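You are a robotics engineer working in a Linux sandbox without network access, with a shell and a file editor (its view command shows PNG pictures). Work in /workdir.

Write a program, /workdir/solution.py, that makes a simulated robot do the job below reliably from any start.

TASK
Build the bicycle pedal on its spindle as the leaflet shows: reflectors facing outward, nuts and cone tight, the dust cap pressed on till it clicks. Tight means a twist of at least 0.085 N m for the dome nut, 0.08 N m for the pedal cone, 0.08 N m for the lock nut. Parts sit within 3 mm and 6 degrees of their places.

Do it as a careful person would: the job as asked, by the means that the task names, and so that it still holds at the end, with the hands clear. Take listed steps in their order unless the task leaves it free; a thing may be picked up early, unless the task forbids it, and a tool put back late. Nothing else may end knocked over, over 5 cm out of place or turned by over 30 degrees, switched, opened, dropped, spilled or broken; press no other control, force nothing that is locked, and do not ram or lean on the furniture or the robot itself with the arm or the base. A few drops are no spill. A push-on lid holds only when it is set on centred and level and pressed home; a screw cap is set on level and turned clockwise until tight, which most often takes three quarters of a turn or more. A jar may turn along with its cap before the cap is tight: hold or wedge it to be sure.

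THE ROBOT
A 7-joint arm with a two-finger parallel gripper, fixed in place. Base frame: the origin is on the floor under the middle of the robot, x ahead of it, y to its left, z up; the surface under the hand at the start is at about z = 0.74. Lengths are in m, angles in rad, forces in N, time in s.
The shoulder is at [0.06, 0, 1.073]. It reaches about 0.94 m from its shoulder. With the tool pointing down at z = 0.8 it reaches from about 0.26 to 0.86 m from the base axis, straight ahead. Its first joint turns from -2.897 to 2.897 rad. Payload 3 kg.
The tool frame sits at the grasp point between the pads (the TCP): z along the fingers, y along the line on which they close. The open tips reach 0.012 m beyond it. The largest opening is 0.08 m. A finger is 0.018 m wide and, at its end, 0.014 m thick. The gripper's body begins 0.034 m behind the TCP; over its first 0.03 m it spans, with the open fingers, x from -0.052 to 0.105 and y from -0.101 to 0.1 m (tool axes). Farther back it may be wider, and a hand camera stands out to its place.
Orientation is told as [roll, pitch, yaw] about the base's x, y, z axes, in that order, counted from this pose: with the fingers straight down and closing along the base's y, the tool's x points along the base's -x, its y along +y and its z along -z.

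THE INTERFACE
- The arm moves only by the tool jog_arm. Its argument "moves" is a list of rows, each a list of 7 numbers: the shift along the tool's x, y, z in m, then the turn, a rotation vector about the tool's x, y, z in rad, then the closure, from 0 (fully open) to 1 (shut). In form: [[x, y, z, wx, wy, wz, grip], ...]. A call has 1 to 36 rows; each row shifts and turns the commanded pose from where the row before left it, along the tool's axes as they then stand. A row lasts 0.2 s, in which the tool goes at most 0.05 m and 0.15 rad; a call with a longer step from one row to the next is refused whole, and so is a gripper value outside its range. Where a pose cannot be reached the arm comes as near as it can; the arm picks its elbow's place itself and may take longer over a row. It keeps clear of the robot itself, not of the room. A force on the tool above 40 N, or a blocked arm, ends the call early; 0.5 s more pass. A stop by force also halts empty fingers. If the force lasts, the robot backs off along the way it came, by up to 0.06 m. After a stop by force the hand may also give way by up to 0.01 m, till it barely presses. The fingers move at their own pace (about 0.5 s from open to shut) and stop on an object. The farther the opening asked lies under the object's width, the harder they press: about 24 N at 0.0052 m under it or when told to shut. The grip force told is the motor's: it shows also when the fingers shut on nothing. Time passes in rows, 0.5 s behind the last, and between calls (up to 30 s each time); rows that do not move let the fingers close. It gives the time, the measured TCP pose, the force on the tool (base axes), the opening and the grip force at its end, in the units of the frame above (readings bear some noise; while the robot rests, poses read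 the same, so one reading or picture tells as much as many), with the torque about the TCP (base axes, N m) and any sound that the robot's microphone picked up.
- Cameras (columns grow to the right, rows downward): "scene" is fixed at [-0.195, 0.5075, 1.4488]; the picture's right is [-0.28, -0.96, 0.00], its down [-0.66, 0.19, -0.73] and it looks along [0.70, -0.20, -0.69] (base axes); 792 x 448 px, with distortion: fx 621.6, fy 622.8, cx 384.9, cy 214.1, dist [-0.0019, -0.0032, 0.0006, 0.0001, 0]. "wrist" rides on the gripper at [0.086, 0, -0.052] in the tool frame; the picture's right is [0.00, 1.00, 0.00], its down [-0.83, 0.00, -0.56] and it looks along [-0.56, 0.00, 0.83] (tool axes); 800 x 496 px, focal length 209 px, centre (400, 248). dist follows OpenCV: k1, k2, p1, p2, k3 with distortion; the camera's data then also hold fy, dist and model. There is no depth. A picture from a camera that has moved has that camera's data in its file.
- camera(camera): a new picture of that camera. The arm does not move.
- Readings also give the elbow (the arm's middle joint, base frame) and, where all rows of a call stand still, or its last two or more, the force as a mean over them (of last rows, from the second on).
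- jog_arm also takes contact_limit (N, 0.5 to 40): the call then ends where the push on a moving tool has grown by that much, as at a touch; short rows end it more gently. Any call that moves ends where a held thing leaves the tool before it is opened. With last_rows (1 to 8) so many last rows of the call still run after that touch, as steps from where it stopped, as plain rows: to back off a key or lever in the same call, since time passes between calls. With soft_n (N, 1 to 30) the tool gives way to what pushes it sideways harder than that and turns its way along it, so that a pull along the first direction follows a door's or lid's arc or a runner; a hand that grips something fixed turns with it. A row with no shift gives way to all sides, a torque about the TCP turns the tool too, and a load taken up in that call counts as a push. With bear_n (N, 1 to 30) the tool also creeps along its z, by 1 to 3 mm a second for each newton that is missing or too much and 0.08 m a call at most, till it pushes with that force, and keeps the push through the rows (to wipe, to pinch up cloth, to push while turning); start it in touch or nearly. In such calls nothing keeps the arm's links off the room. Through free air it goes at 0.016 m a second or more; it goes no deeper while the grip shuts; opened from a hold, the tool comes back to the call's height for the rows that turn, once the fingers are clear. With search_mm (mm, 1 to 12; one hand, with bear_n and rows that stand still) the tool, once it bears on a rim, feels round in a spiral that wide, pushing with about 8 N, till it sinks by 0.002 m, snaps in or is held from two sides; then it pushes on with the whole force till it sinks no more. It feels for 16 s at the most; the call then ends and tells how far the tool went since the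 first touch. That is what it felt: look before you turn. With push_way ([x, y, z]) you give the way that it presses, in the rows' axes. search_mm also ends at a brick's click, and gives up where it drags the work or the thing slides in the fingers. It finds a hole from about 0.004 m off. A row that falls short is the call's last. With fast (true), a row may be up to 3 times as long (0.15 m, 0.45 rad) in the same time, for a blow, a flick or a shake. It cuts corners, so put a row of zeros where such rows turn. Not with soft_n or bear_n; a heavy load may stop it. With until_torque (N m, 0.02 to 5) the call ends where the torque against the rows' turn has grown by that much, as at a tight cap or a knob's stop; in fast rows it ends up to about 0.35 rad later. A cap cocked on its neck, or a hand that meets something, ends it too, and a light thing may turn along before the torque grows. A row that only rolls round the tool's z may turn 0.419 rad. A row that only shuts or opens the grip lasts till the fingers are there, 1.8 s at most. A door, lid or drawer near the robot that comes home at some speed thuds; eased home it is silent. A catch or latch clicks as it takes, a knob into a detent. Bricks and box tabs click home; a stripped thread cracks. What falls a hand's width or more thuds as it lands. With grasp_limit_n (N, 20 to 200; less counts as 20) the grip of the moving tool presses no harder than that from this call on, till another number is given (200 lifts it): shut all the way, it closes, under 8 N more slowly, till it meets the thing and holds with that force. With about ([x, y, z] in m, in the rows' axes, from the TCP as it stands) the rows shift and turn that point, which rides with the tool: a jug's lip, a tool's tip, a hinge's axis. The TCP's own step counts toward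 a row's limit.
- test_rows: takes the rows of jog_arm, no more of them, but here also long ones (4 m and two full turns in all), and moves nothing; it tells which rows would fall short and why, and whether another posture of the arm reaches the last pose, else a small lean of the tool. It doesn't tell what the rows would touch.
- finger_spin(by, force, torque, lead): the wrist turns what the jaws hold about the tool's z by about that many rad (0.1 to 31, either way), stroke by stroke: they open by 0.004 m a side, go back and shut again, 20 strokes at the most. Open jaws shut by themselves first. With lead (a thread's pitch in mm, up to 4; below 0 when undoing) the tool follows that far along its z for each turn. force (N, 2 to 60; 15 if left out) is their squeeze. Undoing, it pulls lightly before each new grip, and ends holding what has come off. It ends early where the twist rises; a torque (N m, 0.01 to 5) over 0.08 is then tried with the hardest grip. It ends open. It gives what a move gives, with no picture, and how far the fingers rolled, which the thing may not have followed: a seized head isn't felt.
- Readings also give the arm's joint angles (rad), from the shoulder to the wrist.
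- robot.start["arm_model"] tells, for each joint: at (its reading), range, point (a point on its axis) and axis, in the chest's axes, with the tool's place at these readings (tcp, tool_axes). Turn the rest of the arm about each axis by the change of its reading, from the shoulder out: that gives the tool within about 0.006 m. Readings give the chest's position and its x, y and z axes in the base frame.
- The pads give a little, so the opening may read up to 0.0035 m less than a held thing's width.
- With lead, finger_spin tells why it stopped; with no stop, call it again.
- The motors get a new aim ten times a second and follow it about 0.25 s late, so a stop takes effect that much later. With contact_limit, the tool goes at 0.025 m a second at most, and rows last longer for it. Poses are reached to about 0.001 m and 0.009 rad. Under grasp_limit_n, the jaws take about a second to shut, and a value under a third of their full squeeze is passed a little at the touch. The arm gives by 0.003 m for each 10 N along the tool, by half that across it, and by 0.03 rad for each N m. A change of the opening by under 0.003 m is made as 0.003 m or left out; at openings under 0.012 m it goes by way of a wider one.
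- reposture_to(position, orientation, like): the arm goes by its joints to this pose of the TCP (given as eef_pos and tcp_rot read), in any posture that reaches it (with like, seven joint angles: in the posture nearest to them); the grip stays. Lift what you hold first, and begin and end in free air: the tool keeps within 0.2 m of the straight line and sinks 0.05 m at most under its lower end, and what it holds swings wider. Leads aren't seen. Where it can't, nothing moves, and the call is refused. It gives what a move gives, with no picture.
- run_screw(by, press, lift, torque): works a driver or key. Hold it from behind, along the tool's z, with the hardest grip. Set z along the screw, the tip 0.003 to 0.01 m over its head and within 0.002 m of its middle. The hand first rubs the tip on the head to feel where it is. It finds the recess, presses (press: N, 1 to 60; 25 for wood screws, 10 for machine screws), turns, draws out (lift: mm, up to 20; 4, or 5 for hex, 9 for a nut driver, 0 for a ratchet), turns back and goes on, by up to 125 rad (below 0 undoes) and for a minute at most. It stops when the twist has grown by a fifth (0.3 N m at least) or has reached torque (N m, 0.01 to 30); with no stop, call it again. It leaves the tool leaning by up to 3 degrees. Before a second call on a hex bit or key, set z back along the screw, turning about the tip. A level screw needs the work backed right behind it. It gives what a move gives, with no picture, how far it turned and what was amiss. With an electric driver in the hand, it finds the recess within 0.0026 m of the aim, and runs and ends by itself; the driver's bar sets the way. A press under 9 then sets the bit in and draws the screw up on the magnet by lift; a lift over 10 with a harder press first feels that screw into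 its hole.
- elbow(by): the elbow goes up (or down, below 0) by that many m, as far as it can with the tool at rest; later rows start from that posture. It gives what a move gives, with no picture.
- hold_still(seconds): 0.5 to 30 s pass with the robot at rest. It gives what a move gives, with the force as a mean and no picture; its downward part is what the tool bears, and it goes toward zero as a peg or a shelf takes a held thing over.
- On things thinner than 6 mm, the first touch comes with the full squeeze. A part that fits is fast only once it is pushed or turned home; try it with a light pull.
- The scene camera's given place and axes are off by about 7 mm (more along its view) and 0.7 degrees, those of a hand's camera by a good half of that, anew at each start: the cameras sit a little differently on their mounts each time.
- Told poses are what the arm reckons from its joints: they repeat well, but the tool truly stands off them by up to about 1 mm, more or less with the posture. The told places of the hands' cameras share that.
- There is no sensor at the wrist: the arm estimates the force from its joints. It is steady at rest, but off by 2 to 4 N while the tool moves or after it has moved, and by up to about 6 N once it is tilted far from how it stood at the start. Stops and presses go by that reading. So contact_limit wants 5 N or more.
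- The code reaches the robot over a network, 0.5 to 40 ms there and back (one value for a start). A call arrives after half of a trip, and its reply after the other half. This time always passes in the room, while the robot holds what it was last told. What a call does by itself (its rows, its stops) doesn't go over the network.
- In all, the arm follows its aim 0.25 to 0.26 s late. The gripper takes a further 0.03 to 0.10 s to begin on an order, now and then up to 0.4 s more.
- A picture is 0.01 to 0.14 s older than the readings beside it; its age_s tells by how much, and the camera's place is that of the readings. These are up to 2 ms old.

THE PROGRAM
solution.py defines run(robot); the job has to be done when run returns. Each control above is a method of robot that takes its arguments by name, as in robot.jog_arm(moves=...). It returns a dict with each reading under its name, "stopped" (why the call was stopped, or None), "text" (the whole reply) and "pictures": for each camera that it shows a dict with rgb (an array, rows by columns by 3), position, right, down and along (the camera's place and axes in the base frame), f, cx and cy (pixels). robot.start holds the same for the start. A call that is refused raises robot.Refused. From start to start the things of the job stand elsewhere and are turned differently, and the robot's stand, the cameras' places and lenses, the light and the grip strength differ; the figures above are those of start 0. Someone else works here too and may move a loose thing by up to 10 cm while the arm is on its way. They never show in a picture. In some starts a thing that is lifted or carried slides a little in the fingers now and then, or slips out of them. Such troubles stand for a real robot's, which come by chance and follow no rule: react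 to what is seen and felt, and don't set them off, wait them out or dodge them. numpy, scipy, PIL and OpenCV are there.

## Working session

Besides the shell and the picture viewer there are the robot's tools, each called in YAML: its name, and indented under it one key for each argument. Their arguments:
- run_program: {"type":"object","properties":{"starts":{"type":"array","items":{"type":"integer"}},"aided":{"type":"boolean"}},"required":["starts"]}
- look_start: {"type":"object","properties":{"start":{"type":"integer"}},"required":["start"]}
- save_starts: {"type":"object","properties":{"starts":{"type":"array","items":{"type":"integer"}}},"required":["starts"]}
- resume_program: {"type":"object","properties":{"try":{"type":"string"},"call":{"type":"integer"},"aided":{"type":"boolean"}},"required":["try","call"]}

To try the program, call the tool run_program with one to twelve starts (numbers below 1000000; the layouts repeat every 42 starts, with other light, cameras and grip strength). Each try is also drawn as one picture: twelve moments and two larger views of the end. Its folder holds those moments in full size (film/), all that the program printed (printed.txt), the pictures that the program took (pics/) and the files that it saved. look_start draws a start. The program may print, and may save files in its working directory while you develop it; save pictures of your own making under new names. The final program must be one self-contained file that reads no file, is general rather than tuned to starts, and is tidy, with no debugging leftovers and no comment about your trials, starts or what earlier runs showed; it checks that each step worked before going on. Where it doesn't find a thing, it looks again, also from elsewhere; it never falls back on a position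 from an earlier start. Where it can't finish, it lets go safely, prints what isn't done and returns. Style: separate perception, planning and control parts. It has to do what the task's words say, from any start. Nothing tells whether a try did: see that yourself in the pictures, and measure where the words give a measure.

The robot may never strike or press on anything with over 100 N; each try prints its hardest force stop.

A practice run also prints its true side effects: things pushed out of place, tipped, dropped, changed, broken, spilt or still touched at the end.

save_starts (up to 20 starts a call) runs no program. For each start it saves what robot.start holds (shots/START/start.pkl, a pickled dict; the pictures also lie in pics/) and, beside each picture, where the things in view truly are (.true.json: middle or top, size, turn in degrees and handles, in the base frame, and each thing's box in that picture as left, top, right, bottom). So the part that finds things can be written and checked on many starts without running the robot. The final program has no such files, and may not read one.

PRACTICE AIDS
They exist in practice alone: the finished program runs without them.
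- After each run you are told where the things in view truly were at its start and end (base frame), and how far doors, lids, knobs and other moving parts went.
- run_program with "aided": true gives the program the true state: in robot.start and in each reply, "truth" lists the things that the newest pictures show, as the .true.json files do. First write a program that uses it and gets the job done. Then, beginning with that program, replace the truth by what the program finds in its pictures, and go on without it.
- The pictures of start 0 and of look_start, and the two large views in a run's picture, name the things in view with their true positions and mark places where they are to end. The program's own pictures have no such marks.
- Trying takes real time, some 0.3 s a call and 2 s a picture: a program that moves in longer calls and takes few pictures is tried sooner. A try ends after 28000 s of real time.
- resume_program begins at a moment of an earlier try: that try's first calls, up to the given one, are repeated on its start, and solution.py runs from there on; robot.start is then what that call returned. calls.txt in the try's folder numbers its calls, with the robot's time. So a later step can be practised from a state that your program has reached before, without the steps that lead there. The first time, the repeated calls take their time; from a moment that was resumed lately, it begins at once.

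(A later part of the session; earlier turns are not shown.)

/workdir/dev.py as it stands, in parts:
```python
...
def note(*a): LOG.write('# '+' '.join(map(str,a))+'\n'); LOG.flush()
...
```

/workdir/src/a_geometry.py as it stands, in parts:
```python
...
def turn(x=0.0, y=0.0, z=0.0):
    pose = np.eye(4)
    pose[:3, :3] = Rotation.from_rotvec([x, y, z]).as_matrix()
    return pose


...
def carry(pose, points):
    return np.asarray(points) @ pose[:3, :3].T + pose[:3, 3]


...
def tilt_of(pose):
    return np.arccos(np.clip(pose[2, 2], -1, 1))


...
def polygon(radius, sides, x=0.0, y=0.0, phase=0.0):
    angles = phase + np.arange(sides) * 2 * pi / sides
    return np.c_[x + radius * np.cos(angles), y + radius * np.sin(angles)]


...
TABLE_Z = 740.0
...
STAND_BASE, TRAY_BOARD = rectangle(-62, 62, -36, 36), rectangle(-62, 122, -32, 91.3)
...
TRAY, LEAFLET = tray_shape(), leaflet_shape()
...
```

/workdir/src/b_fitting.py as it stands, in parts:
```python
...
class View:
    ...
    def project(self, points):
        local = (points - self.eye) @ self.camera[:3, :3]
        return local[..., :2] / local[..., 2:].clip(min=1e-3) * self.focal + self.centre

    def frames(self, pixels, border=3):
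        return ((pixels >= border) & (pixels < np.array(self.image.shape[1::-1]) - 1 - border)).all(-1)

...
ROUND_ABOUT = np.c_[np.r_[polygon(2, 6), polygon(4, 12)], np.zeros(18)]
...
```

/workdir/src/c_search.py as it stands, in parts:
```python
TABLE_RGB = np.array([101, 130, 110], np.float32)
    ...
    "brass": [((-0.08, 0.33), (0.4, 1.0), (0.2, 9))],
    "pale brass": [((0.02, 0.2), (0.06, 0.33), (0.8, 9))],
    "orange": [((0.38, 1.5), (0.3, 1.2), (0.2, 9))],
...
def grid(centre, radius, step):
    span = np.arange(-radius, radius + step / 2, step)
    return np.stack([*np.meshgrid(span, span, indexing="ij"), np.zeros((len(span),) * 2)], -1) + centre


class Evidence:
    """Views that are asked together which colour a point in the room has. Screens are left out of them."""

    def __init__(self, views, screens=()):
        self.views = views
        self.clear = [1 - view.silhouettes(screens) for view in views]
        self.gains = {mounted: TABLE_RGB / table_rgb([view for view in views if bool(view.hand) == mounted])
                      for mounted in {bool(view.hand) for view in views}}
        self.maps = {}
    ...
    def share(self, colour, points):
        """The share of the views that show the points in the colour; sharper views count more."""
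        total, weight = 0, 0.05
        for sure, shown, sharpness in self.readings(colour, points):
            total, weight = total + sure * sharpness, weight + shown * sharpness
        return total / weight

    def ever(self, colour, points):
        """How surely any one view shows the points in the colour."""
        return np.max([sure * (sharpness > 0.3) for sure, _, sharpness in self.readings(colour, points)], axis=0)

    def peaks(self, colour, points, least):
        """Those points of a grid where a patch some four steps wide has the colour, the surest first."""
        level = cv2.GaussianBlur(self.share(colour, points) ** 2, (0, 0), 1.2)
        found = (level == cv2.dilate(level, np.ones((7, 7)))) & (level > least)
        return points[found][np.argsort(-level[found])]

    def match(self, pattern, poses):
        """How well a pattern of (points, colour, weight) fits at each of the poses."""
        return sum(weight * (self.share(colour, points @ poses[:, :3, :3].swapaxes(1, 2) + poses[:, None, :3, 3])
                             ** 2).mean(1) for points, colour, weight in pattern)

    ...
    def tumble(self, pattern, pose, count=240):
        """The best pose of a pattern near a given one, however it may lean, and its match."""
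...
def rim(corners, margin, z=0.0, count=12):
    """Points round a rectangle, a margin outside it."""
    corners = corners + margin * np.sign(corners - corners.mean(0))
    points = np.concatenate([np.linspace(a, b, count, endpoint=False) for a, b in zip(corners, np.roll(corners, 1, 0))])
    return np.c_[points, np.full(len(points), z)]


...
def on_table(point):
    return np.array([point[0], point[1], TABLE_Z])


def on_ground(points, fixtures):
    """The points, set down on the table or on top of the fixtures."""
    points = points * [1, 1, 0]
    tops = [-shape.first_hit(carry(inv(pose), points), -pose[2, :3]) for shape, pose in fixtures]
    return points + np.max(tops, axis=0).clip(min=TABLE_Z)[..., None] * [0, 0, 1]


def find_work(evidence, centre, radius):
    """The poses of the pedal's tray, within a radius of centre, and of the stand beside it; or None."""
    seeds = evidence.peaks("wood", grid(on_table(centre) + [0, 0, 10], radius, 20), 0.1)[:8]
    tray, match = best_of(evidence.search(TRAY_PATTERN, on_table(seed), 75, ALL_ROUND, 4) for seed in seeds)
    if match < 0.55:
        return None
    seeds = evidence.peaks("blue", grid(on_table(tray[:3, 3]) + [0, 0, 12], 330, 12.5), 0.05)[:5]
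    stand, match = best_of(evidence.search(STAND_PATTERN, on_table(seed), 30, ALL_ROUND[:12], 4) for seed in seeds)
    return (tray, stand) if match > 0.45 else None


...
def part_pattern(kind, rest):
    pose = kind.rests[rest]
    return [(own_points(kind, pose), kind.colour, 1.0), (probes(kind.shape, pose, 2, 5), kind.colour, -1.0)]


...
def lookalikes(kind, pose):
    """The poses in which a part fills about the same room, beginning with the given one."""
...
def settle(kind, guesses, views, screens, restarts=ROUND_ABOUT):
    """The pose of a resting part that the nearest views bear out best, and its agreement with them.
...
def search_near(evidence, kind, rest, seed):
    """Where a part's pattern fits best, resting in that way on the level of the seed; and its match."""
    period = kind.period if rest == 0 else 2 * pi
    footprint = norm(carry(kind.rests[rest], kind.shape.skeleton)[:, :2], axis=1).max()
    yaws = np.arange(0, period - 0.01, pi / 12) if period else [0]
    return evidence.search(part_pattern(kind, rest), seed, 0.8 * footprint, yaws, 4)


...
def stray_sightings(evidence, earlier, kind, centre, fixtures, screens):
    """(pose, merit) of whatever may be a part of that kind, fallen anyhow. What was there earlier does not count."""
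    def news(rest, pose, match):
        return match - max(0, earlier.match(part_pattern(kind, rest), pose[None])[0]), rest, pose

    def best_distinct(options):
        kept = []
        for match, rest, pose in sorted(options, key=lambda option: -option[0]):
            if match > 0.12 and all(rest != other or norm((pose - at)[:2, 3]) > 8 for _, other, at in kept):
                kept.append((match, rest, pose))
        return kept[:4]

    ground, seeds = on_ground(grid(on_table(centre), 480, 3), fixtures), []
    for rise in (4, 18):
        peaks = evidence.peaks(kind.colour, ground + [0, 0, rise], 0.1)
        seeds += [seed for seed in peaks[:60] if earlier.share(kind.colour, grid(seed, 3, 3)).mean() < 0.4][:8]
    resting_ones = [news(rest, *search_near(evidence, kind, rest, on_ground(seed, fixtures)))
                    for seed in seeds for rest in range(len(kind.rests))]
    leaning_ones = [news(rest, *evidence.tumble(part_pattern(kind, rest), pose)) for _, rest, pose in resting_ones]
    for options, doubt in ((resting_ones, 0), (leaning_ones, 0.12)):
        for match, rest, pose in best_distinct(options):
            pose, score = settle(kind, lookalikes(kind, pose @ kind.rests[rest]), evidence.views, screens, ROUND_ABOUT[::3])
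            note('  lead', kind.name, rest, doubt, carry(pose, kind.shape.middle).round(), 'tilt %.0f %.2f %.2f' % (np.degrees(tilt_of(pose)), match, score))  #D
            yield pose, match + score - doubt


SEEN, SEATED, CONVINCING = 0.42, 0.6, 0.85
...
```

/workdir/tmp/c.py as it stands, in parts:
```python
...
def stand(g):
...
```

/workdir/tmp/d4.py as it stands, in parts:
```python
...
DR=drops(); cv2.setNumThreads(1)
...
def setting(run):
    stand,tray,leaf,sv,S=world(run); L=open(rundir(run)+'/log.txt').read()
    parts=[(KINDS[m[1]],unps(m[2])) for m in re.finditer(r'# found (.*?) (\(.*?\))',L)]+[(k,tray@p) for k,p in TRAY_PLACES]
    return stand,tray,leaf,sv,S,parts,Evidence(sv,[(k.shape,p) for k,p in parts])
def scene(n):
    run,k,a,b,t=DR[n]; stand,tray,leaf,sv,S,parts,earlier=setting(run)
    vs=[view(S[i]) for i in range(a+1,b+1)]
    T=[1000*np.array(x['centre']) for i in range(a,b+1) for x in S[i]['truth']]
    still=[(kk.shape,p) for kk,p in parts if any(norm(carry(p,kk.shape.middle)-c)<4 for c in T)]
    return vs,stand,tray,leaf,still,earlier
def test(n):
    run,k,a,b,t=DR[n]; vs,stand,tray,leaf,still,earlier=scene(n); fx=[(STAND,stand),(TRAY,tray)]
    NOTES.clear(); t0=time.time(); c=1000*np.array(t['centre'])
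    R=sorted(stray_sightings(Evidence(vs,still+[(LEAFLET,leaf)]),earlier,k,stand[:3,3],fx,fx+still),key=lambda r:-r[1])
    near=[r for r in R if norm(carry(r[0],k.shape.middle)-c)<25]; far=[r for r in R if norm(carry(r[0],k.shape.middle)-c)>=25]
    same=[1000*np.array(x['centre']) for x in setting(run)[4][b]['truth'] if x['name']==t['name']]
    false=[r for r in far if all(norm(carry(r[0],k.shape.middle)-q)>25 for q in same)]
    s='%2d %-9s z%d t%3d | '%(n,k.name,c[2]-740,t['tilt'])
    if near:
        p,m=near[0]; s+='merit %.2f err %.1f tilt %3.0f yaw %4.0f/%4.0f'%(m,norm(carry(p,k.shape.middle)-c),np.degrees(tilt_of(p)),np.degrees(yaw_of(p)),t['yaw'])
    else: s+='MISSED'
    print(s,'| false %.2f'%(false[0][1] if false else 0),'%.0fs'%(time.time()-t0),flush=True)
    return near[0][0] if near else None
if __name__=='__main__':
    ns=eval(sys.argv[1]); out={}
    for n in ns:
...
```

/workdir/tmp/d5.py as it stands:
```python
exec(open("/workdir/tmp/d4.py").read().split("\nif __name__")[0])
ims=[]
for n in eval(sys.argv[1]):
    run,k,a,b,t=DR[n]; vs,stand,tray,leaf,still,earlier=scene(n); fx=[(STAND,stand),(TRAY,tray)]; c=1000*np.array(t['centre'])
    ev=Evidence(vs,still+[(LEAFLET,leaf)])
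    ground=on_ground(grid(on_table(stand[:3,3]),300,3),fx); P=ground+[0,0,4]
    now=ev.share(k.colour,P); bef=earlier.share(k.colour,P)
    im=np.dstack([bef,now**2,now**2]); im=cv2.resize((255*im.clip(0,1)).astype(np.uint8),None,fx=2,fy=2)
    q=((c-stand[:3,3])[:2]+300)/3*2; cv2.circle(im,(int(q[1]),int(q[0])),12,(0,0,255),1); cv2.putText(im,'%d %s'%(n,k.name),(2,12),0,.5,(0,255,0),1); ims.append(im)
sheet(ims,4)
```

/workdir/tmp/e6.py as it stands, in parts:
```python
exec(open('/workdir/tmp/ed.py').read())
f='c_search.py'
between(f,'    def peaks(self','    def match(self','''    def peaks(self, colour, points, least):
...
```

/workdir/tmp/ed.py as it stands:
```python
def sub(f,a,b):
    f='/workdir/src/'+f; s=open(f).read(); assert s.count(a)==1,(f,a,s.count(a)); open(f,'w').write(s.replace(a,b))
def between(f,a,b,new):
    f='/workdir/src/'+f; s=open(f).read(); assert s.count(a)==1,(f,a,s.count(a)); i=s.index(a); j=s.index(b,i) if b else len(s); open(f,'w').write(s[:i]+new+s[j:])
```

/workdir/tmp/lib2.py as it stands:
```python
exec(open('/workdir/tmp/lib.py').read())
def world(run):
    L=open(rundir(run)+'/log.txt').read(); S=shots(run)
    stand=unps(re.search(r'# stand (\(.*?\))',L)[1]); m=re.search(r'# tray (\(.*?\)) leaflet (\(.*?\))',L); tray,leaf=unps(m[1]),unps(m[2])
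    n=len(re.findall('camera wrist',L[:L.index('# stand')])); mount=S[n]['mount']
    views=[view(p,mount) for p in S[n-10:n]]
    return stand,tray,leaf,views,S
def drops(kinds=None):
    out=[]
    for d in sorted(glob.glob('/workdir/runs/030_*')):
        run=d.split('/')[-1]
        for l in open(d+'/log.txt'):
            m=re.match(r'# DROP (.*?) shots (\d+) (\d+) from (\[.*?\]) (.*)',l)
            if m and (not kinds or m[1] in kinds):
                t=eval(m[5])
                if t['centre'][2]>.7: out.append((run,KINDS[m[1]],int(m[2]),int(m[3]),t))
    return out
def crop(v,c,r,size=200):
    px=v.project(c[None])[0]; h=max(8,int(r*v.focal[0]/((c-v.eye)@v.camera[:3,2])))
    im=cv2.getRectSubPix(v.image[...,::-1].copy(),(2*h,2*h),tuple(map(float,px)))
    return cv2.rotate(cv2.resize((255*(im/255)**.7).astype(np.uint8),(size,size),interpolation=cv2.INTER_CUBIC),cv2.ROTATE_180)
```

View /workdir/tmp/m1.png

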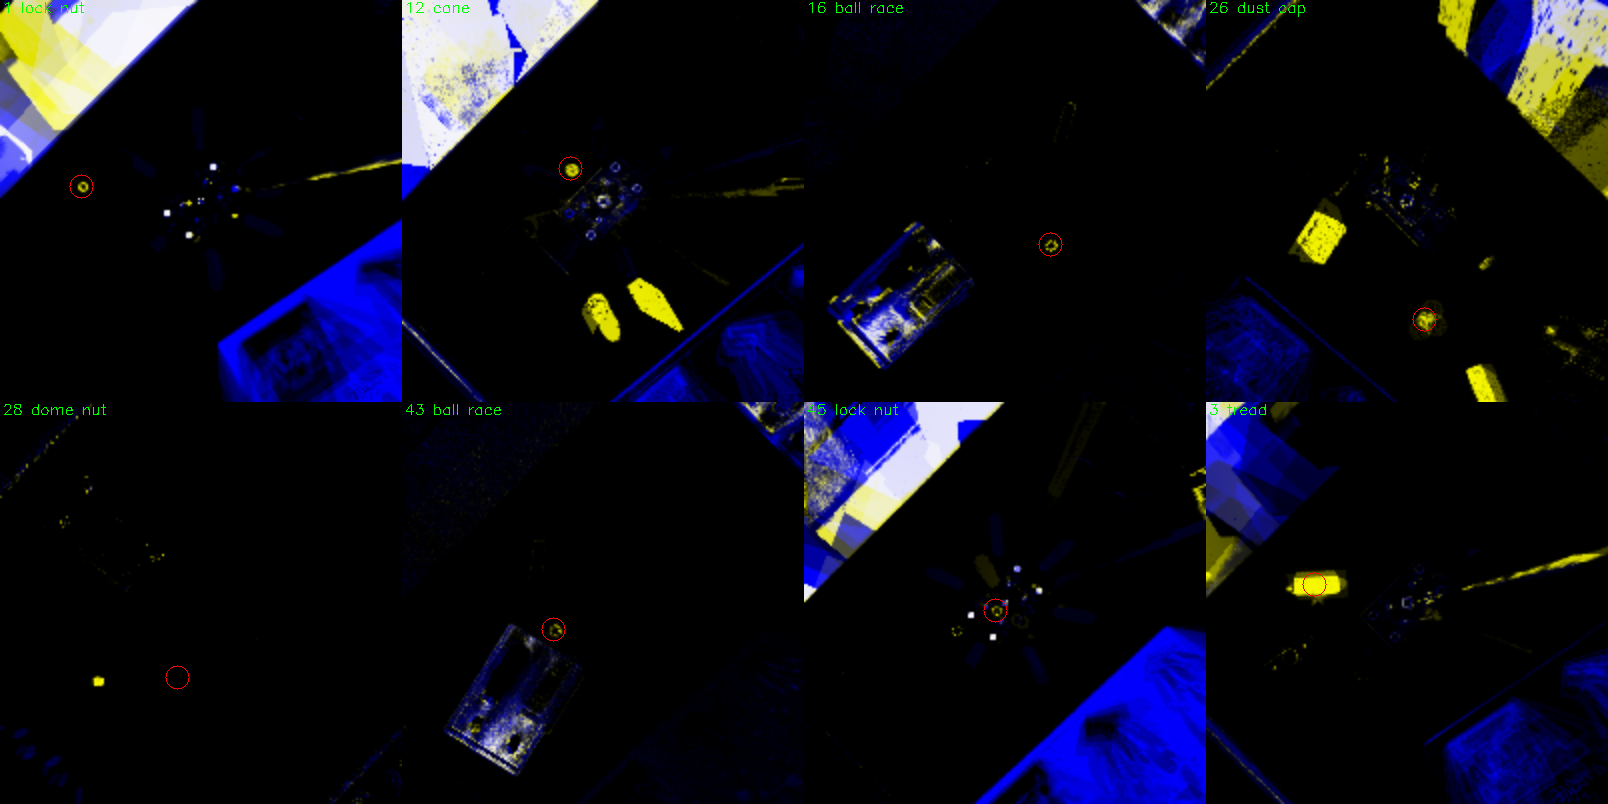

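```bash
cd /workdir && cat > tmp/d6.py <<'EOF'
exec(open("/workdir/tmp/d4.py").read().split("\nif __name__")[0])
def feats(ev,v,pts):
    px=v.project(pts); px=px[v.frames(px)]; im=v.image*ev.gains[True]
    r,g,b=cv2.remap(im,px[None].astype(np.float32),None,cv2.INTER_LINEAR)[0].T; l=(r+g+b)/3
    return np.c_[(r-g)/(l+12),(g-b)/(l+12),l/TABLE_RGB.mean()]
W=np.zeros((600,1500,3),np.uint8)
def plot(F,col):
    for f in F:
        cv2.circle(W,(int(150+f[0]*1200),int(550-f[1]*900)),1,col,-1); cv2.circle(W,(int(900+f[0]*1200),int(590-f[2]*240)),1,col,-1)
for n in (4,5,16,18,22,29,37,40,43,47,59):
    run,k,a,b,t=DR[n]; vs,stand,tray,leaf,still,earlier=scene(n); ev=Evidence(vs); c=1000*np.array(t['centre'])
    for v in vs:
        plot(feats(ev,v,carry(tray,rim(TRAY_BOARD,-7,9.5,8))),(80,120,255))
        plot(feats(ev,v,np.c_[polygon(7,16),np.full(16,1.5)]+c),(0,255,0))
for x in np.arange(-.1,.45,.1):
    for o in (150,900): cv2.putText(W,'%.1f'%x,(int(o+x*1200),595),0,.4,(255,255,255),1)
for y in np.arange(0,.6,.1): cv2.putText(W,'%.1f'%y,(0,int(550-y*900)),0,.4,(255,255,255),1)
for y in np.arange(.5,2.5,.5): cv2.putText(W,'%.1f'%y,(740,int(590-y*240)),0,.4,(255,255,255),1)
cv2.imwrite('tmp/m1.png',W)
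EOF
python3 tmp/d6.py
```

```text
(no output)
```

View /workdir/tmp/m1.png

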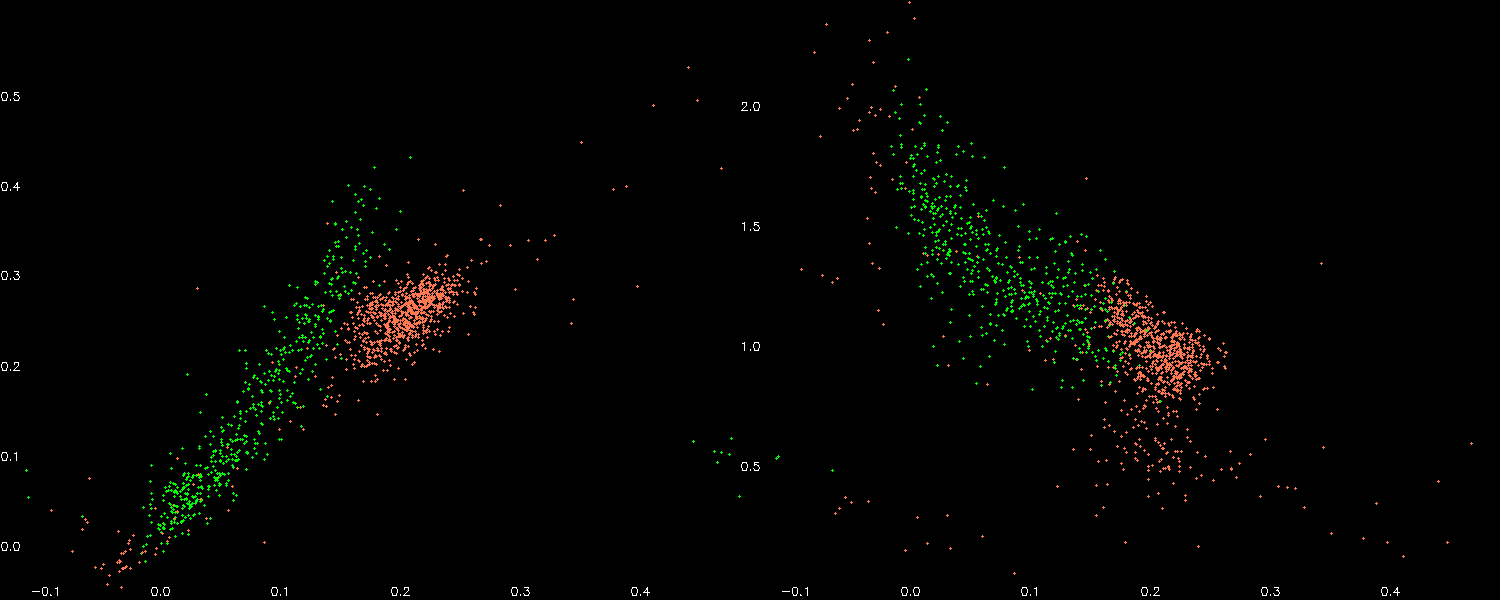

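```bash
cd /workdir && cat > tmp/e7.py <<'EOF'
exec(open('/workdir/tmp/ed.py').read())
f='c_search.py'
sub(f,'"pale brass": [((0.02, 0.2), (0.06, 0.33), (0.8, 9))]','"pale brass": [((0.0, 0.15), (0.04, 0.42), (0.85, 9))]')
between(f,'    def peaks(self','    def match(self','''    def patches(self, colour, points, least):
        """Those points of a grid where a patch some four steps wide has the colour, the surest first."""
        return peaks(points, blurred(self.share(colour, points) ** 2, 1.2), least)

''')
sub(f,'''class Evidence:''','''def blurred(level, spread):
    return cv2.GaussianBlur(level, (0, 0), spread)


def peaks(points, level, least):
    found = (level == cv2.dilate(level, np.ones((7, 7)))) & (level > least)
    return points[found][np.argsort(-level[found])]


class Evidence:''')
s=open('/workdir/src/'+f).read().replace('evidence.peaks(','evidence.patches('); open('/workdir/src/'+f,'w').write(s)
between(f,'    ground, seeds = on_ground','    resting_ones =','''    ground, seeds = on_ground(grid(on_table(centre), 480, 3), fixtures), []
    indoors = (ground[..., 2] > TABLE_Z) | (blurred(earlier.ever("table", ground), 10) > 0.1)
    for points in (ground + [0, 0, 4], ground + [0, 0, 18]):
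        level = evidence.share(kind.colour, points) ** 2 * (1 - earlier.share(kind.colour, points))
        level = blurred(level, kind.width / 12) - 1.5 * blurred(level, kind.width / 3)
        seeds += list(peaks(points, level * indoors, 0.05)[:6])
''')
EOF
python3 tmp/e7.py; python3 - <<'EOF'
s=open('/workdir/tmp/d4.py').read()
s=s.replace("if any(norm(carry(p,kk.shape.middle)-c)<4 for c in T)]","if any(norm(carry(p,kk.shape.middle)-c)<4 for c in T) and norm(carry(p,kk.shape.middle)-1000*np.array(t['centre']))>4]")
s=s.replace("""'| false %.2f'%(false[0][1] if false else 0)""","""'| false %.2f %s'%((false[0][1],who(false[0][0],k,run,b,stand)) if false else (0,''))""")
s=s.replace("def test(n):","""def who(p,k,run,b,stand):
    m=carry(p,k.shape.middle); x=min(setting(run)[4][b]['truth'],key=lambda x:norm(1000*np.array(x['centre'])-m)); d=norm(1000*np.array(x['centre'])-m)
    return (x['name'] if d<30 else '')+str(carry(inv(stand),m).round().astype(int))
def test(n):""")
open('/workdir/tmp/d4.py','w').write(s)
EOF
(python3 tmp/d4.py 'range(30)' > tmp/o1 2>&1 &  python3 tmp/d4.py 'range(30,60)' > tmp/o2 2>&1; wait); cat tmp/o1 tmp/o2 | sed 's/  */ /g; s/yaw[^|]*|/|/; s/merit //'
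```

```text
 0 reflector z3 t 90 | 1.42 err 0.9 tilt 90 | false 0.42 [-140 -41 30] 10s
 1 lock nut z4 t 0 | 1.51 err 0.8 tilt 0 | false 0.72 [ 300 -209 7] 4s
 2 reflector z13 t 90 | 1.35 err 1.5 tilt 90 | false 0.00 9s
 3 tread z13 t 90 | 1.12 err 1.4 tilt 90 | false 0.53 rubber tread[-92 130 34] 12s
 4 ball race z28 t 0 | 1.17 err 0.9 tilt 8 | false 1.05 [334 81 18] 3s
 5 ball race z15 t 17 | 1.21 err 0.9 tilt 22 | false 0.76 [297 231 24] 4s
 6 dome nut z7 t 0 | 1.45 err 1.0 tilt 0 | false 0.74 [604 -16 7] 6s
 7 frame z42 t 0 | 1.08 err 2.0 tilt 0 | false 0.89 [477 256 40] 7s
 8 cone z144 t 32 | MISSED | false 1.29 [ 516 -157 10] 4s
 9 reflector z10 t104 | 1.09 err 6.0 tilt 94 | false 0.00 9s
10 tread z13 t 90 | 1.35 err 0.8 tilt 90 | false 0.73 dust cap[-116 -98 13] 15s
11 dome nut z36 t 90 | 1.40 err 0.4 tilt 87 | false 0.76 [604 -3 7] 5s
12 cone z5 t 0 | 1.37 err 0.4 tilt 0 | false 0.93 [ -59 -197 8] 5s
13 tread z12 t 90 | 1.25 err 0.9 tilt 90 | false 0.95 dust cap[-116 -123 11] 9s
14 frame z14 t 92 | 1.28 err 2.6 tilt 93 | false 1.46 [-56 276 40] 8s
15 reflector z10 t105 | 1.30 err 0.9 tilt 105 | false 0.00 6s
16 ball race z2 t180 | 1.16 err 0.7 tilt 0 | false 1.23 [437 42 1] 2s
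17 lock nut z38 t 49 | MISSED | false 1.48 [ 166 -162 8] 2s
18 ball race z12 t180 | 1.11 err 0.5 tilt 0 | false 0.94 [313 204 22] 2s
19 tread z13 t 90 | 1.30 err 1.1 tilt 91 | false 1.01 [-102 233 34] 12s
20 tread z13 t 90 | 1.30 err 1.7 tilt 91 | false 1.01 rubber tread[ -47 -100 13] 9s
21 frame z19 t100 | 1.18 err 2.4 tilt 101 | false 1.16 [-39 41 90] 9s
22 ball race z12 t 0 | 1.12 err 0.7 tilt 0 | false 1.23 [366 -41 20] 3s
23 reflector z3 t 90 | 1.40 err 1.4 tilt 89 | false 0.96 [556 9 11] 6s
24 reflector z29 t 90 | 0.97 err 24.4 tilt 147 | false 0.67 pedal parts board[-187 -2 7] 5s
25 cone z9 t 90 | 1.24 err 1.5 tilt 91 | false 1.14 [ 313 -125 9] 5s
26 dust cap z17 t180 | MISSED | false 1.06 rubber tread[ -40 -108 19] 6s
27 dome nut z6 t 90 | 1.55 err 1.0 tilt 88 | false 0.86 pedal ball race[-233 -61 17] 4s
28 dome nut z7 t 0 | 1.50 err 1.3 tilt 0 | false 0.00 5s
29 ball race z12 t180 | 1.01 err 0.8 tilt 0 | false 0.85 [277 220 10] 2s
30 frame z14 t 92 | 1.34 err 1.3 tilt 93 | false 0.95 [-19 226 40] 11s
31 tread z18 t 80 | 1.01 err 4.0 tilt 94 | false 0.82 [412 263 19] 13s
32 reflector z9 t102 | 1.04 err 2.7 tilt 102 | false 0.73 [-39 -53 -12] 8s
33 tread z34 t 0 | 1.40 err 1.6 tilt 0 | false 0.83 rubber tread[-57 -64 38] 10s
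34 dome nut z6 t 90 | 1.33 err 3.0 tilt 0 | false 0.88 [621 8 -2] 5s
35 dust cap z15 t 90 | 1.15 err 4.9 tilt 89 | false 1.29 rubber tread[-57 -78 15] 5s
36 reflector z9 t 99 | 1.18 err 0.8 tilt 83 | false 0.00 7s
37 ball race z12 t180 | 1.08 err 1.6 tilt 0 | false 0.81 [344 247 2] 2s
38 lock nut z7 t 90 | 1.28 err 1.7 tilt 92 | false 1.22 [214 191 21] 3s
39 end plate z27 t 47 | 0.22 err 13.0 tilt 69 | false 0.93 [250 -1 6] 4s
40 ball race z12 t180 | 1.05 err 1.5 tilt 0 | false 1.02 [500 113 -11] 2s
41 reflector z11 t 76 | 1.50 err 0.9 tilt 104 | false 0.91 [615 -3 3] 8s
42 reflector z3 t 90 | 1.42 err 0.8 tilt 89 | false 0.00 9s
43 ball race z2 t 0 | 1.19 err 0.8 tilt 0 | false 1.05 [612 -38 1] 2s
44 frame z15 t 95 | 1.43 err 0.7 tilt 95 | false 1.00 [ 355 -106 49] 8s
45 lock nut z34 t 0 | MISSED | false 1.48 pedal frame[319 -87 2] 3s
46 tread z12 t 90 | 1.26 err 1.3 tilt 90 | false 1.29 [181 228 34] 9s
47 ball race z12 t180 | 0.95 err 0.9 tilt 0 | false 1.02 [266 203 22] 3s
48 tread z27 t 73 | 0.93 err 6.3 tilt 65 | false 0.00 8s
49 end plate z31 t 25 | MISSED | false 1.56 [ 380 -118 3] 3s
50 dome nut z7 t 0 | 1.52 err 0.7 tilt 4 | false 0.00 4s
51 dust cap z15 t 90 | 1.29 err 2.1 tilt 90 | false 1.21 end plate[-104 12 24] 4s
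52 reflector z3 t 90 | 1.45 err 0.5 tilt 90 | false 0.60 pedal reflector[-94 -54 30] 8s
53 tread z28 t118 | 1.25 err 0.9 tilt 118 | false 0.76 [104 250 30] 12s
54 dome nut z37 t 0 | 1.11 err 1.7 tilt 0 | false 1.09 [592 24 7] 4s
55 cone z5 t180 | 1.42 err 0.7 tilt 180 | false 1.36 [ -8 -4 174] 6s
56 tread z18 t 97 | 1.45 err 1.0 tilt 97 | false 0.97 [-293 230 13] 11s
57 frame z14 t 92 | 1.28 err 2.3 tilt 92 | false 0.99 [104 14 33] 6s
58 reflector z10 t103 | 1.41 err 0.5 tilt 102 | false 0.00 5s
59 ball race z32 t 0 | 0.94 err 1.1 tilt 0 | false 1.24 [484 92 -2] 2s
```

```bash
cd /workdir && python3 - <<'EOF'
exec(open('/workdir/tmp/ed.py').read())
sub('c_search.py','np.max(tops, axis=0).clip(min=TABLE_Z)','np.max(tops, axis=0).clip(TABLE_Z, TABLE_Z + 28.6)')
sub('c_search.py','on the table or on top of the fixtures','on the table, the tray or the stand\'s base')
EOF
python3 tmp/d4.py '(45,26,34,49)' v | cut -c1-100; python3 tmp/d5.py 17,45,26,39,49,34,46,14
```

```text
45 lock nut  z34 t  0 | MISSED | false 1.48 pedal frame[319 -87   2] 2s
  lead lock nut 0 0 [-174.  792.  744.] tilt 0 0.59 0.44
  lead lock nut 1 0 [194. 376. 747.] tilt 90 0.57 0.33
  lead lock nut 1 0 [-159.  780.  747.] tilt 87 0.53 0.63
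  lead lock nut 1 0 [290. 354. 747.] tilt 90 0.52 0.26
  lead lock nut 1 0.12 [295. 363. 760.] tilt 40 0.77 0.27
  lead lock nut 0 0.12 [284. 350. 752.] tilt 45 0.74 0.25
  lead lock nut 0 0.12 [147. 894. 756.] tilt 18 0.73 0.83
  lead lock nut 0 0.12 [125. 929. 742.] tilt 18 0.71 0.89
26 dust cap  z17 t180 | MISSED | false 1.06 rubber tread[ -40 -108   19] 6s
  lead dust cap 1 0 [ 797. -284.  754.] tilt 93 0.60 0.29
  lead dust cap 0 0 [ 837. -274.  757.] tilt 0 0.55 0.35
  lead dust cap 1 0 [ 835. -270.  753.] tilt 91 0.54 0.22
  lead dust cap 1 0 [ 615. -529.  754.] tilt 90 0.51 0.29
  lead dust cap 1 0.12 [ 796. -288.  757.] tilt 56 0.65 0.41
  lead dust cap 1 0.12 [ 584. -499.  759.] tilt 46 0.64 0.54
  lead dust cap 1 0.12 [ 838. -274.  749.] tilt 99 0.63 0.29
  lead dust cap 0 0.12 [ 796. -293.  758.] tilt 64 0.62 0.36
34 dome nut  z6 t 90 | merit 1.33 err 3.0 tilt   0 yaw    0/ 163 | false 0.88 [621   8  -2] 4s
  lead dome nut 1 0 [306. 566. 747.] tilt 89 0.78 0.51
  lead dome nut 0 0 [306. 565. 747.] tilt 0 0.73 0.60
  lead dome nut 0 0 [-46. 893. 747.] tilt 0 0.35 0.41
  lead dome nut 1 0 [-41. 872. 747.] tilt 91 0.32 0.49
  lead dome nut 1 0.12 [304. 566. 747.] tilt 83 0.79 0.51
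  lead dome nut 0 0.12 [307. 565. 748.] tilt 14 0.76 0.63
  lead dome nut 0 0.12 [-53. 898. 738.] tilt 2 0.52 0.48
  lead dome nut 0 0.12 [-32. 873. 749.] tilt 7 0.42 0.48
49 end plate z31 t 25 | MISSED | false 1.56 [ 380 -118    3] 2s
  lead end plate 0 0 [ 102. 1009.  742.] tilt 0 0.55 0.63
  lead end plate 0 0 [ 53. 532. 742.] tilt 0 0.37 0.45
  lead end plate 0 0 [ 10. 573. 742.] tilt 0 0.35 0.32
  lead end plate 0 0 [ 65. 999. 742.] tilt 0 0.35 0.45
  lead end plate 0 0.12 [ 85. 987. 744.] tilt 18 0.72 0.94
  lead end plate 0 0.12 [104. 994. 743.] tilt 18 0.69 0.99
  lead end plate 0 0.12 [115. 976. 749.] tilt 18 0.67 0.97
  lead end plate 0 0.12 [113. 994. 744.] tilt 18 0.67 0.93
```

View /workdir/tmp/m1.png

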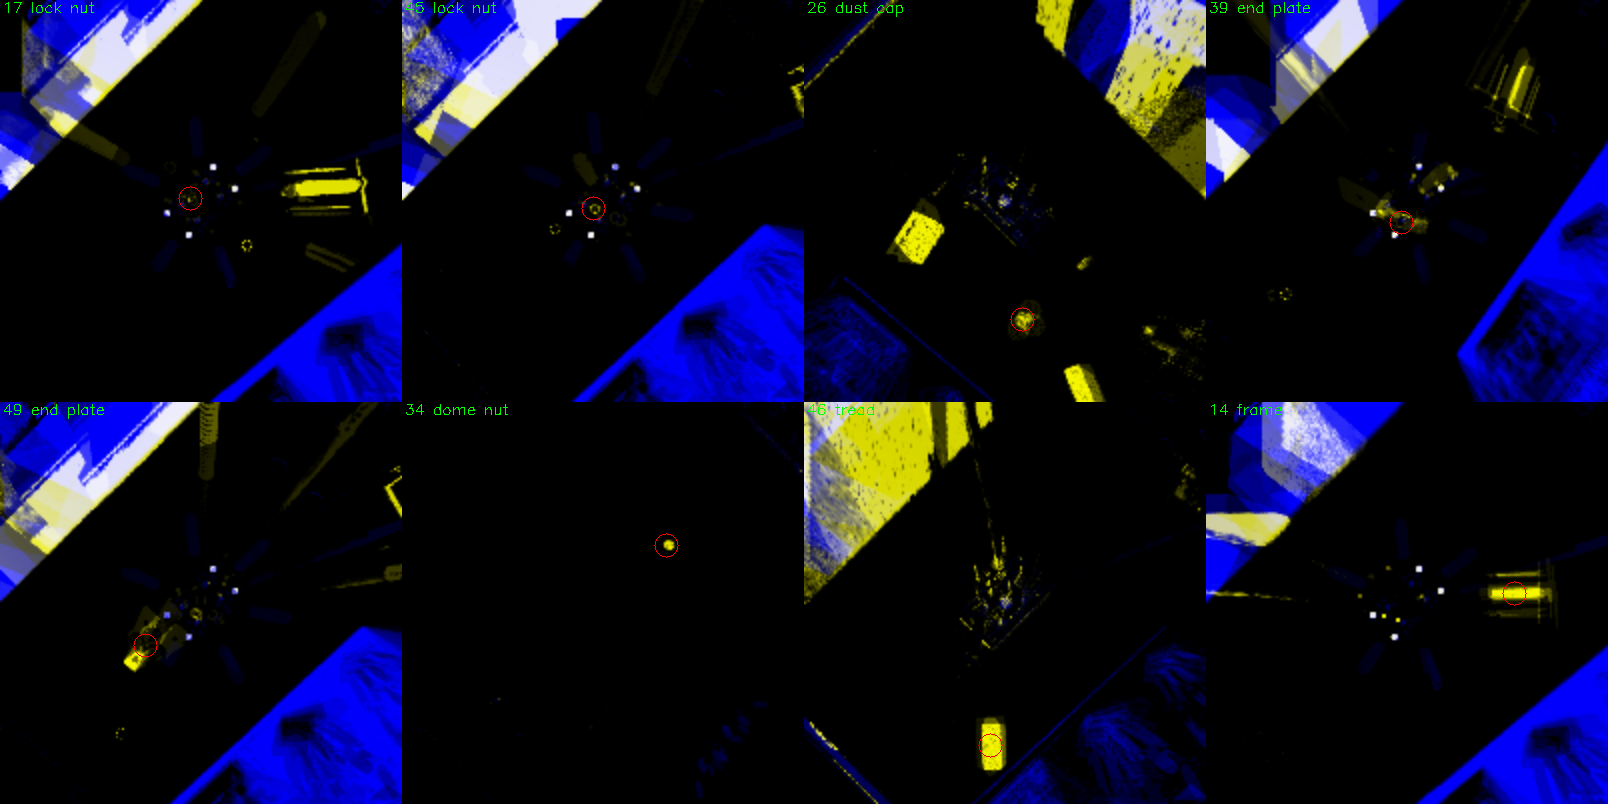

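```bash
cd /workdir && cat > tmp/e8.py <<'EOF'
exec(open('/workdir/tmp/ed.py').read())
f='c_search.py'
between(f,'def stray_sightings(','SEEN, SEATED, CONVINCING =','''def fresh_patches(evidence, earlier, kind, ground):
    """Places over a grid on the ground where a part's colour shows that was not there earlier, the surest first."""
    levels = [evidence.share(kind.colour, points) ** 2 * (1 - earlier.share(kind.colour, points))
              for points in (ground + [0, 0, 4], ground + [0, 0, 18])]
    level = np.max([blurred(level, kind.width / 12) - 1.5 * blurred(level, kind.width / 3) for level in levels], axis=0)
    on_top = (ground[..., 2] > TABLE_Z) | (blurred(earlier.ever("table", ground), 10) > 0.1)
    return peaks(ground, level * on_top, 0.03)


def stray_sightings(evidence, earlier, kind, seeds, screens):
    """(pose, merit) of whatever may be a part of that kind, fallen anyhow. What was there earlier does not count."""
    def fresh(rest, pose, match):
        return match - max(0, earlier.match(part_pattern(kind, rest), pose[None])[0]), rest, pose

    def best_distinct(options):
        kept = []
        for match, rest, pose in sorted(options, key=lambda option: -option[0]):
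            if match > 0.1 and all(rest != other or norm((pose - at)[:2, 3]) > 8 for _, other, at in kept):
                kept.append((match, rest, pose))
        return kept[:4]

    level = [fresh(rest, *search_near(evidence, kind, rest, seed)) for seed in seeds for rest in range(len(kind.rests))]
    leaning = [fresh(rest, *evidence.tumble(part_pattern(kind, rest), pose)) for _, rest, pose in level]
    for options, doubt in ((level, 0), (leaning, 0.12)):
        for match, rest, pose in best_distinct(options):
            spins = np.arange(6 if rest and kind.shape.radius < 30 else 1) * pi / 6
            guesses = [guess for spin in spins for guess in lookalikes(kind, pose @ turn(z=spin) @ kind.rests[rest])]
            pose, score = settle(kind, guesses, evidence.views, screens, ROUND_ABOUT[::3])
            note('  lead', kind.name, rest, doubt, carry(pose, kind.shape.middle).round(), 'tilt %.0f %.2f %.2f' % (np.degrees(tilt_of(pose)), match, score))  #D
            yield pose, match + score - doubt


''')
EOF
python3 tmp/e8.py; python3 - <<'EOF'
s=open('/workdir/tmp/d4.py').read()
s=s.replace("R=sorted(stray_sightings(Evidence(vs,still+[(LEAFLET,leaf)]),earlier,k,stand[:3,3],fx,fx+still),key=lambda r:-r[1])","""ev=Evidence(vs,still+[(LEAFLET,leaf)]); seeds=fresh_patches(ev,earlier,k,on_ground(grid(c+[20,-25,0],130,3),fx))[:8]
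    R=sorted(stray_sightings(ev,earlier,k,seeds,fx+still),key=lambda r:-r[1])""")
open('/workdir/tmp/d4.py','w').write(s)
EOF
(python3 tmp/d4.py 'range(30)' > tmp/o1 2>&1 &  python3 tmp/d4.py 'range(30,60)' > tmp/o2 2>&1; wait); cat tmp/o1 tmp/o2 | sed 's/  */ /g; s/yaw[^|]*|/|/; s/merit //; s/| false 0\.[0-6].*//'
```

```text
 0 reflector z3 t 90 | 1.42 err 0.9 tilt 90 
 1 lock nut z4 t 0 | 1.53 err 0.8 tilt 0 | false 0.75 [-79 224 6] 6s
 2 reflector z13 t 90 | 1.35 err 1.5 tilt 90 
 3 tread z13 t 90 | 1.12 err 1.4 tilt 90 
 4 ball race z28 t 0 | 1.20 err 0.9 tilt 5 | false 0.95 [-273 30 11] 2s
 5 ball race z15 t 17 | 1.22 err 1.0 tilt 22 | false 0.86 [-96 59 10] 5s
 6 dome nut z7 t 0 | 1.45 err 1.0 tilt 0 
 7 frame z42 t 0 | 1.08 err 2.0 tilt 0 
 8 cone z144 t 32 | MISSED | false 0.91 [-53 96 9] 8s
 9 reflector z10 t104 | 1.14 err 2.6 tilt 69 
10 tread z13 t 90 | 1.35 err 0.8 tilt 90 | false 0.73 dust cap[-117 -109 34] 13s
11 dome nut z36 t 90 | 1.41 err 0.4 tilt 87 
12 cone z5 t 0 | 1.37 err 0.4 tilt 0 | false 0.70 [ 14 217 9] 8s
13 tread z12 t 90 | 1.26 err 0.9 tilt 90 
14 frame z14 t 92 | 1.05 err 1.8 tilt 89 | false 1.02 [-3 52 65] 8s
15 reflector z10 t105 | 1.29 err 0.9 tilt 105 
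16 ball race z2 t180 | 1.16 err 0.7 tilt 0 
17 lock nut z38 t 49 | 1.09 err 0.9 tilt 48 | false 0.98 [-42 203 16] 3s
18 ball race z12 t180 | 1.11 err 0.5 tilt 0 | false 0.78 [-132 -25 38] 2s
19 tread z13 t 90 | 1.29 err 1.1 tilt 91 
20 tread z13 t 90 | 1.29 err 1.7 tilt 91 
21 frame z19 t100 | 1.14 err 2.4 tilt 101 | false 0.90 [312 63 37] 10s
22 ball race z12 t 0 | 1.12 err 0.7 tilt 0 | false 0.92 [-270 -27 9] 2s
23 reflector z3 t 90 | 1.40 err 1.4 tilt 89 
24 reflector z29 t 90 | 0.86 err 20.6 tilt 145 
25 cone z9 t 90 | 1.24 err 1.5 tilt 91 | false 1.03 [ 253 -100 11] 9s
26 dust cap z17 t180 | MISSED | false 0.94 rubber tread[ 257 -106 16] 7s
27 dome nut z6 t 90 | 1.54 err 1.0 tilt 88 
28 dome nut z7 t 0 | 1.50 err 1.3 tilt 0 
29 ball race z12 t180 | 1.01 err 0.8 tilt 0 
30 frame z14 t 92 | 1.34 err 1.3 tilt 93 | false 0.89 [194 29 30] 8s
31 tread z18 t 80 | 1.26 err 2.0 tilt 80 
32 reflector z9 t102 | 1.05 err 2.7 tilt 103 
33 tread z34 t 0 | 1.41 err 1.6 tilt 0 | false 0.93 [-55 -62 42] 9s
34 dome nut z6 t 90 | 1.54 err 2.3 tilt 90 
35 dust cap z15 t 90 | 1.14 err 4.2 tilt 92 
36 reflector z9 t 99 | 1.19 err 0.8 tilt 79 
37 ball race z12 t180 | 1.07 err 1.6 tilt 3 
38 lock nut z7 t 90 | 1.33 err 1.4 tilt 92 | false 1.02 [175 -12 19] 5s
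39 end plate z27 t 47 | 0.18 err 25.0 tilt 0 
40 ball race z12 t180 | 1.05 err 1.5 tilt 0 
41 reflector z11 t 76 | 1.50 err 0.9 tilt 104 
42 reflector z3 t 90 | 1.42 err 0.8 tilt 89 
43 ball race z2 t 0 | 1.19 err 0.8 tilt 0 
44 frame z15 t 95 | 1.43 err 0.7 tilt 95 | false 1.02 [ 353 -106 52] 10s
45 lock nut z34 t 0 | 1.54 err 1.1 tilt 2 
46 tread z12 t 90 | 1.26 err 1.3 tilt 90 | false 0.83 rubber tread[-181 -162 18] 10s
47 ball race z12 t180 | 0.95 err 0.9 tilt 0 
48 tread z27 t 73 | 0.93 err 5.5 tilt 81 
49 end plate z31 t 25 | 0.78 err 4.6 tilt 20 
50 dome nut z7 t 0 | 1.52 err 0.5 tilt 0 
51 dust cap z15 t 90 | 1.30 err 2.1 tilt 90 
52 reflector z3 t 90 | 1.45 err 0.5 tilt 90 
53 tread z28 t118 | 1.24 err 0.9 tilt 118 | false 0.76 [-97 254 17] 14s
54 dome nut z37 t 0 | 1.11 err 1.6 tilt 86 
55 cone z5 t180 | 1.42 err 0.7 tilt 180 | false 0.86 rubber tread[-59 45 32] 9s
56 tread z18 t 97 | 1.46 err 1.0 tilt 97 | false 0.83 rubber tread[-67 50 12] 12s
57 frame z14 t 92 | 1.24 err 2.3 tilt 92 | false 1.00 [104 14 35] 9s
58 reflector z10 t103 | 1.41 err 0.5 tilt 102 
59 ball race z32 t 0 | 1.02 err 0.6 tilt 2 
```

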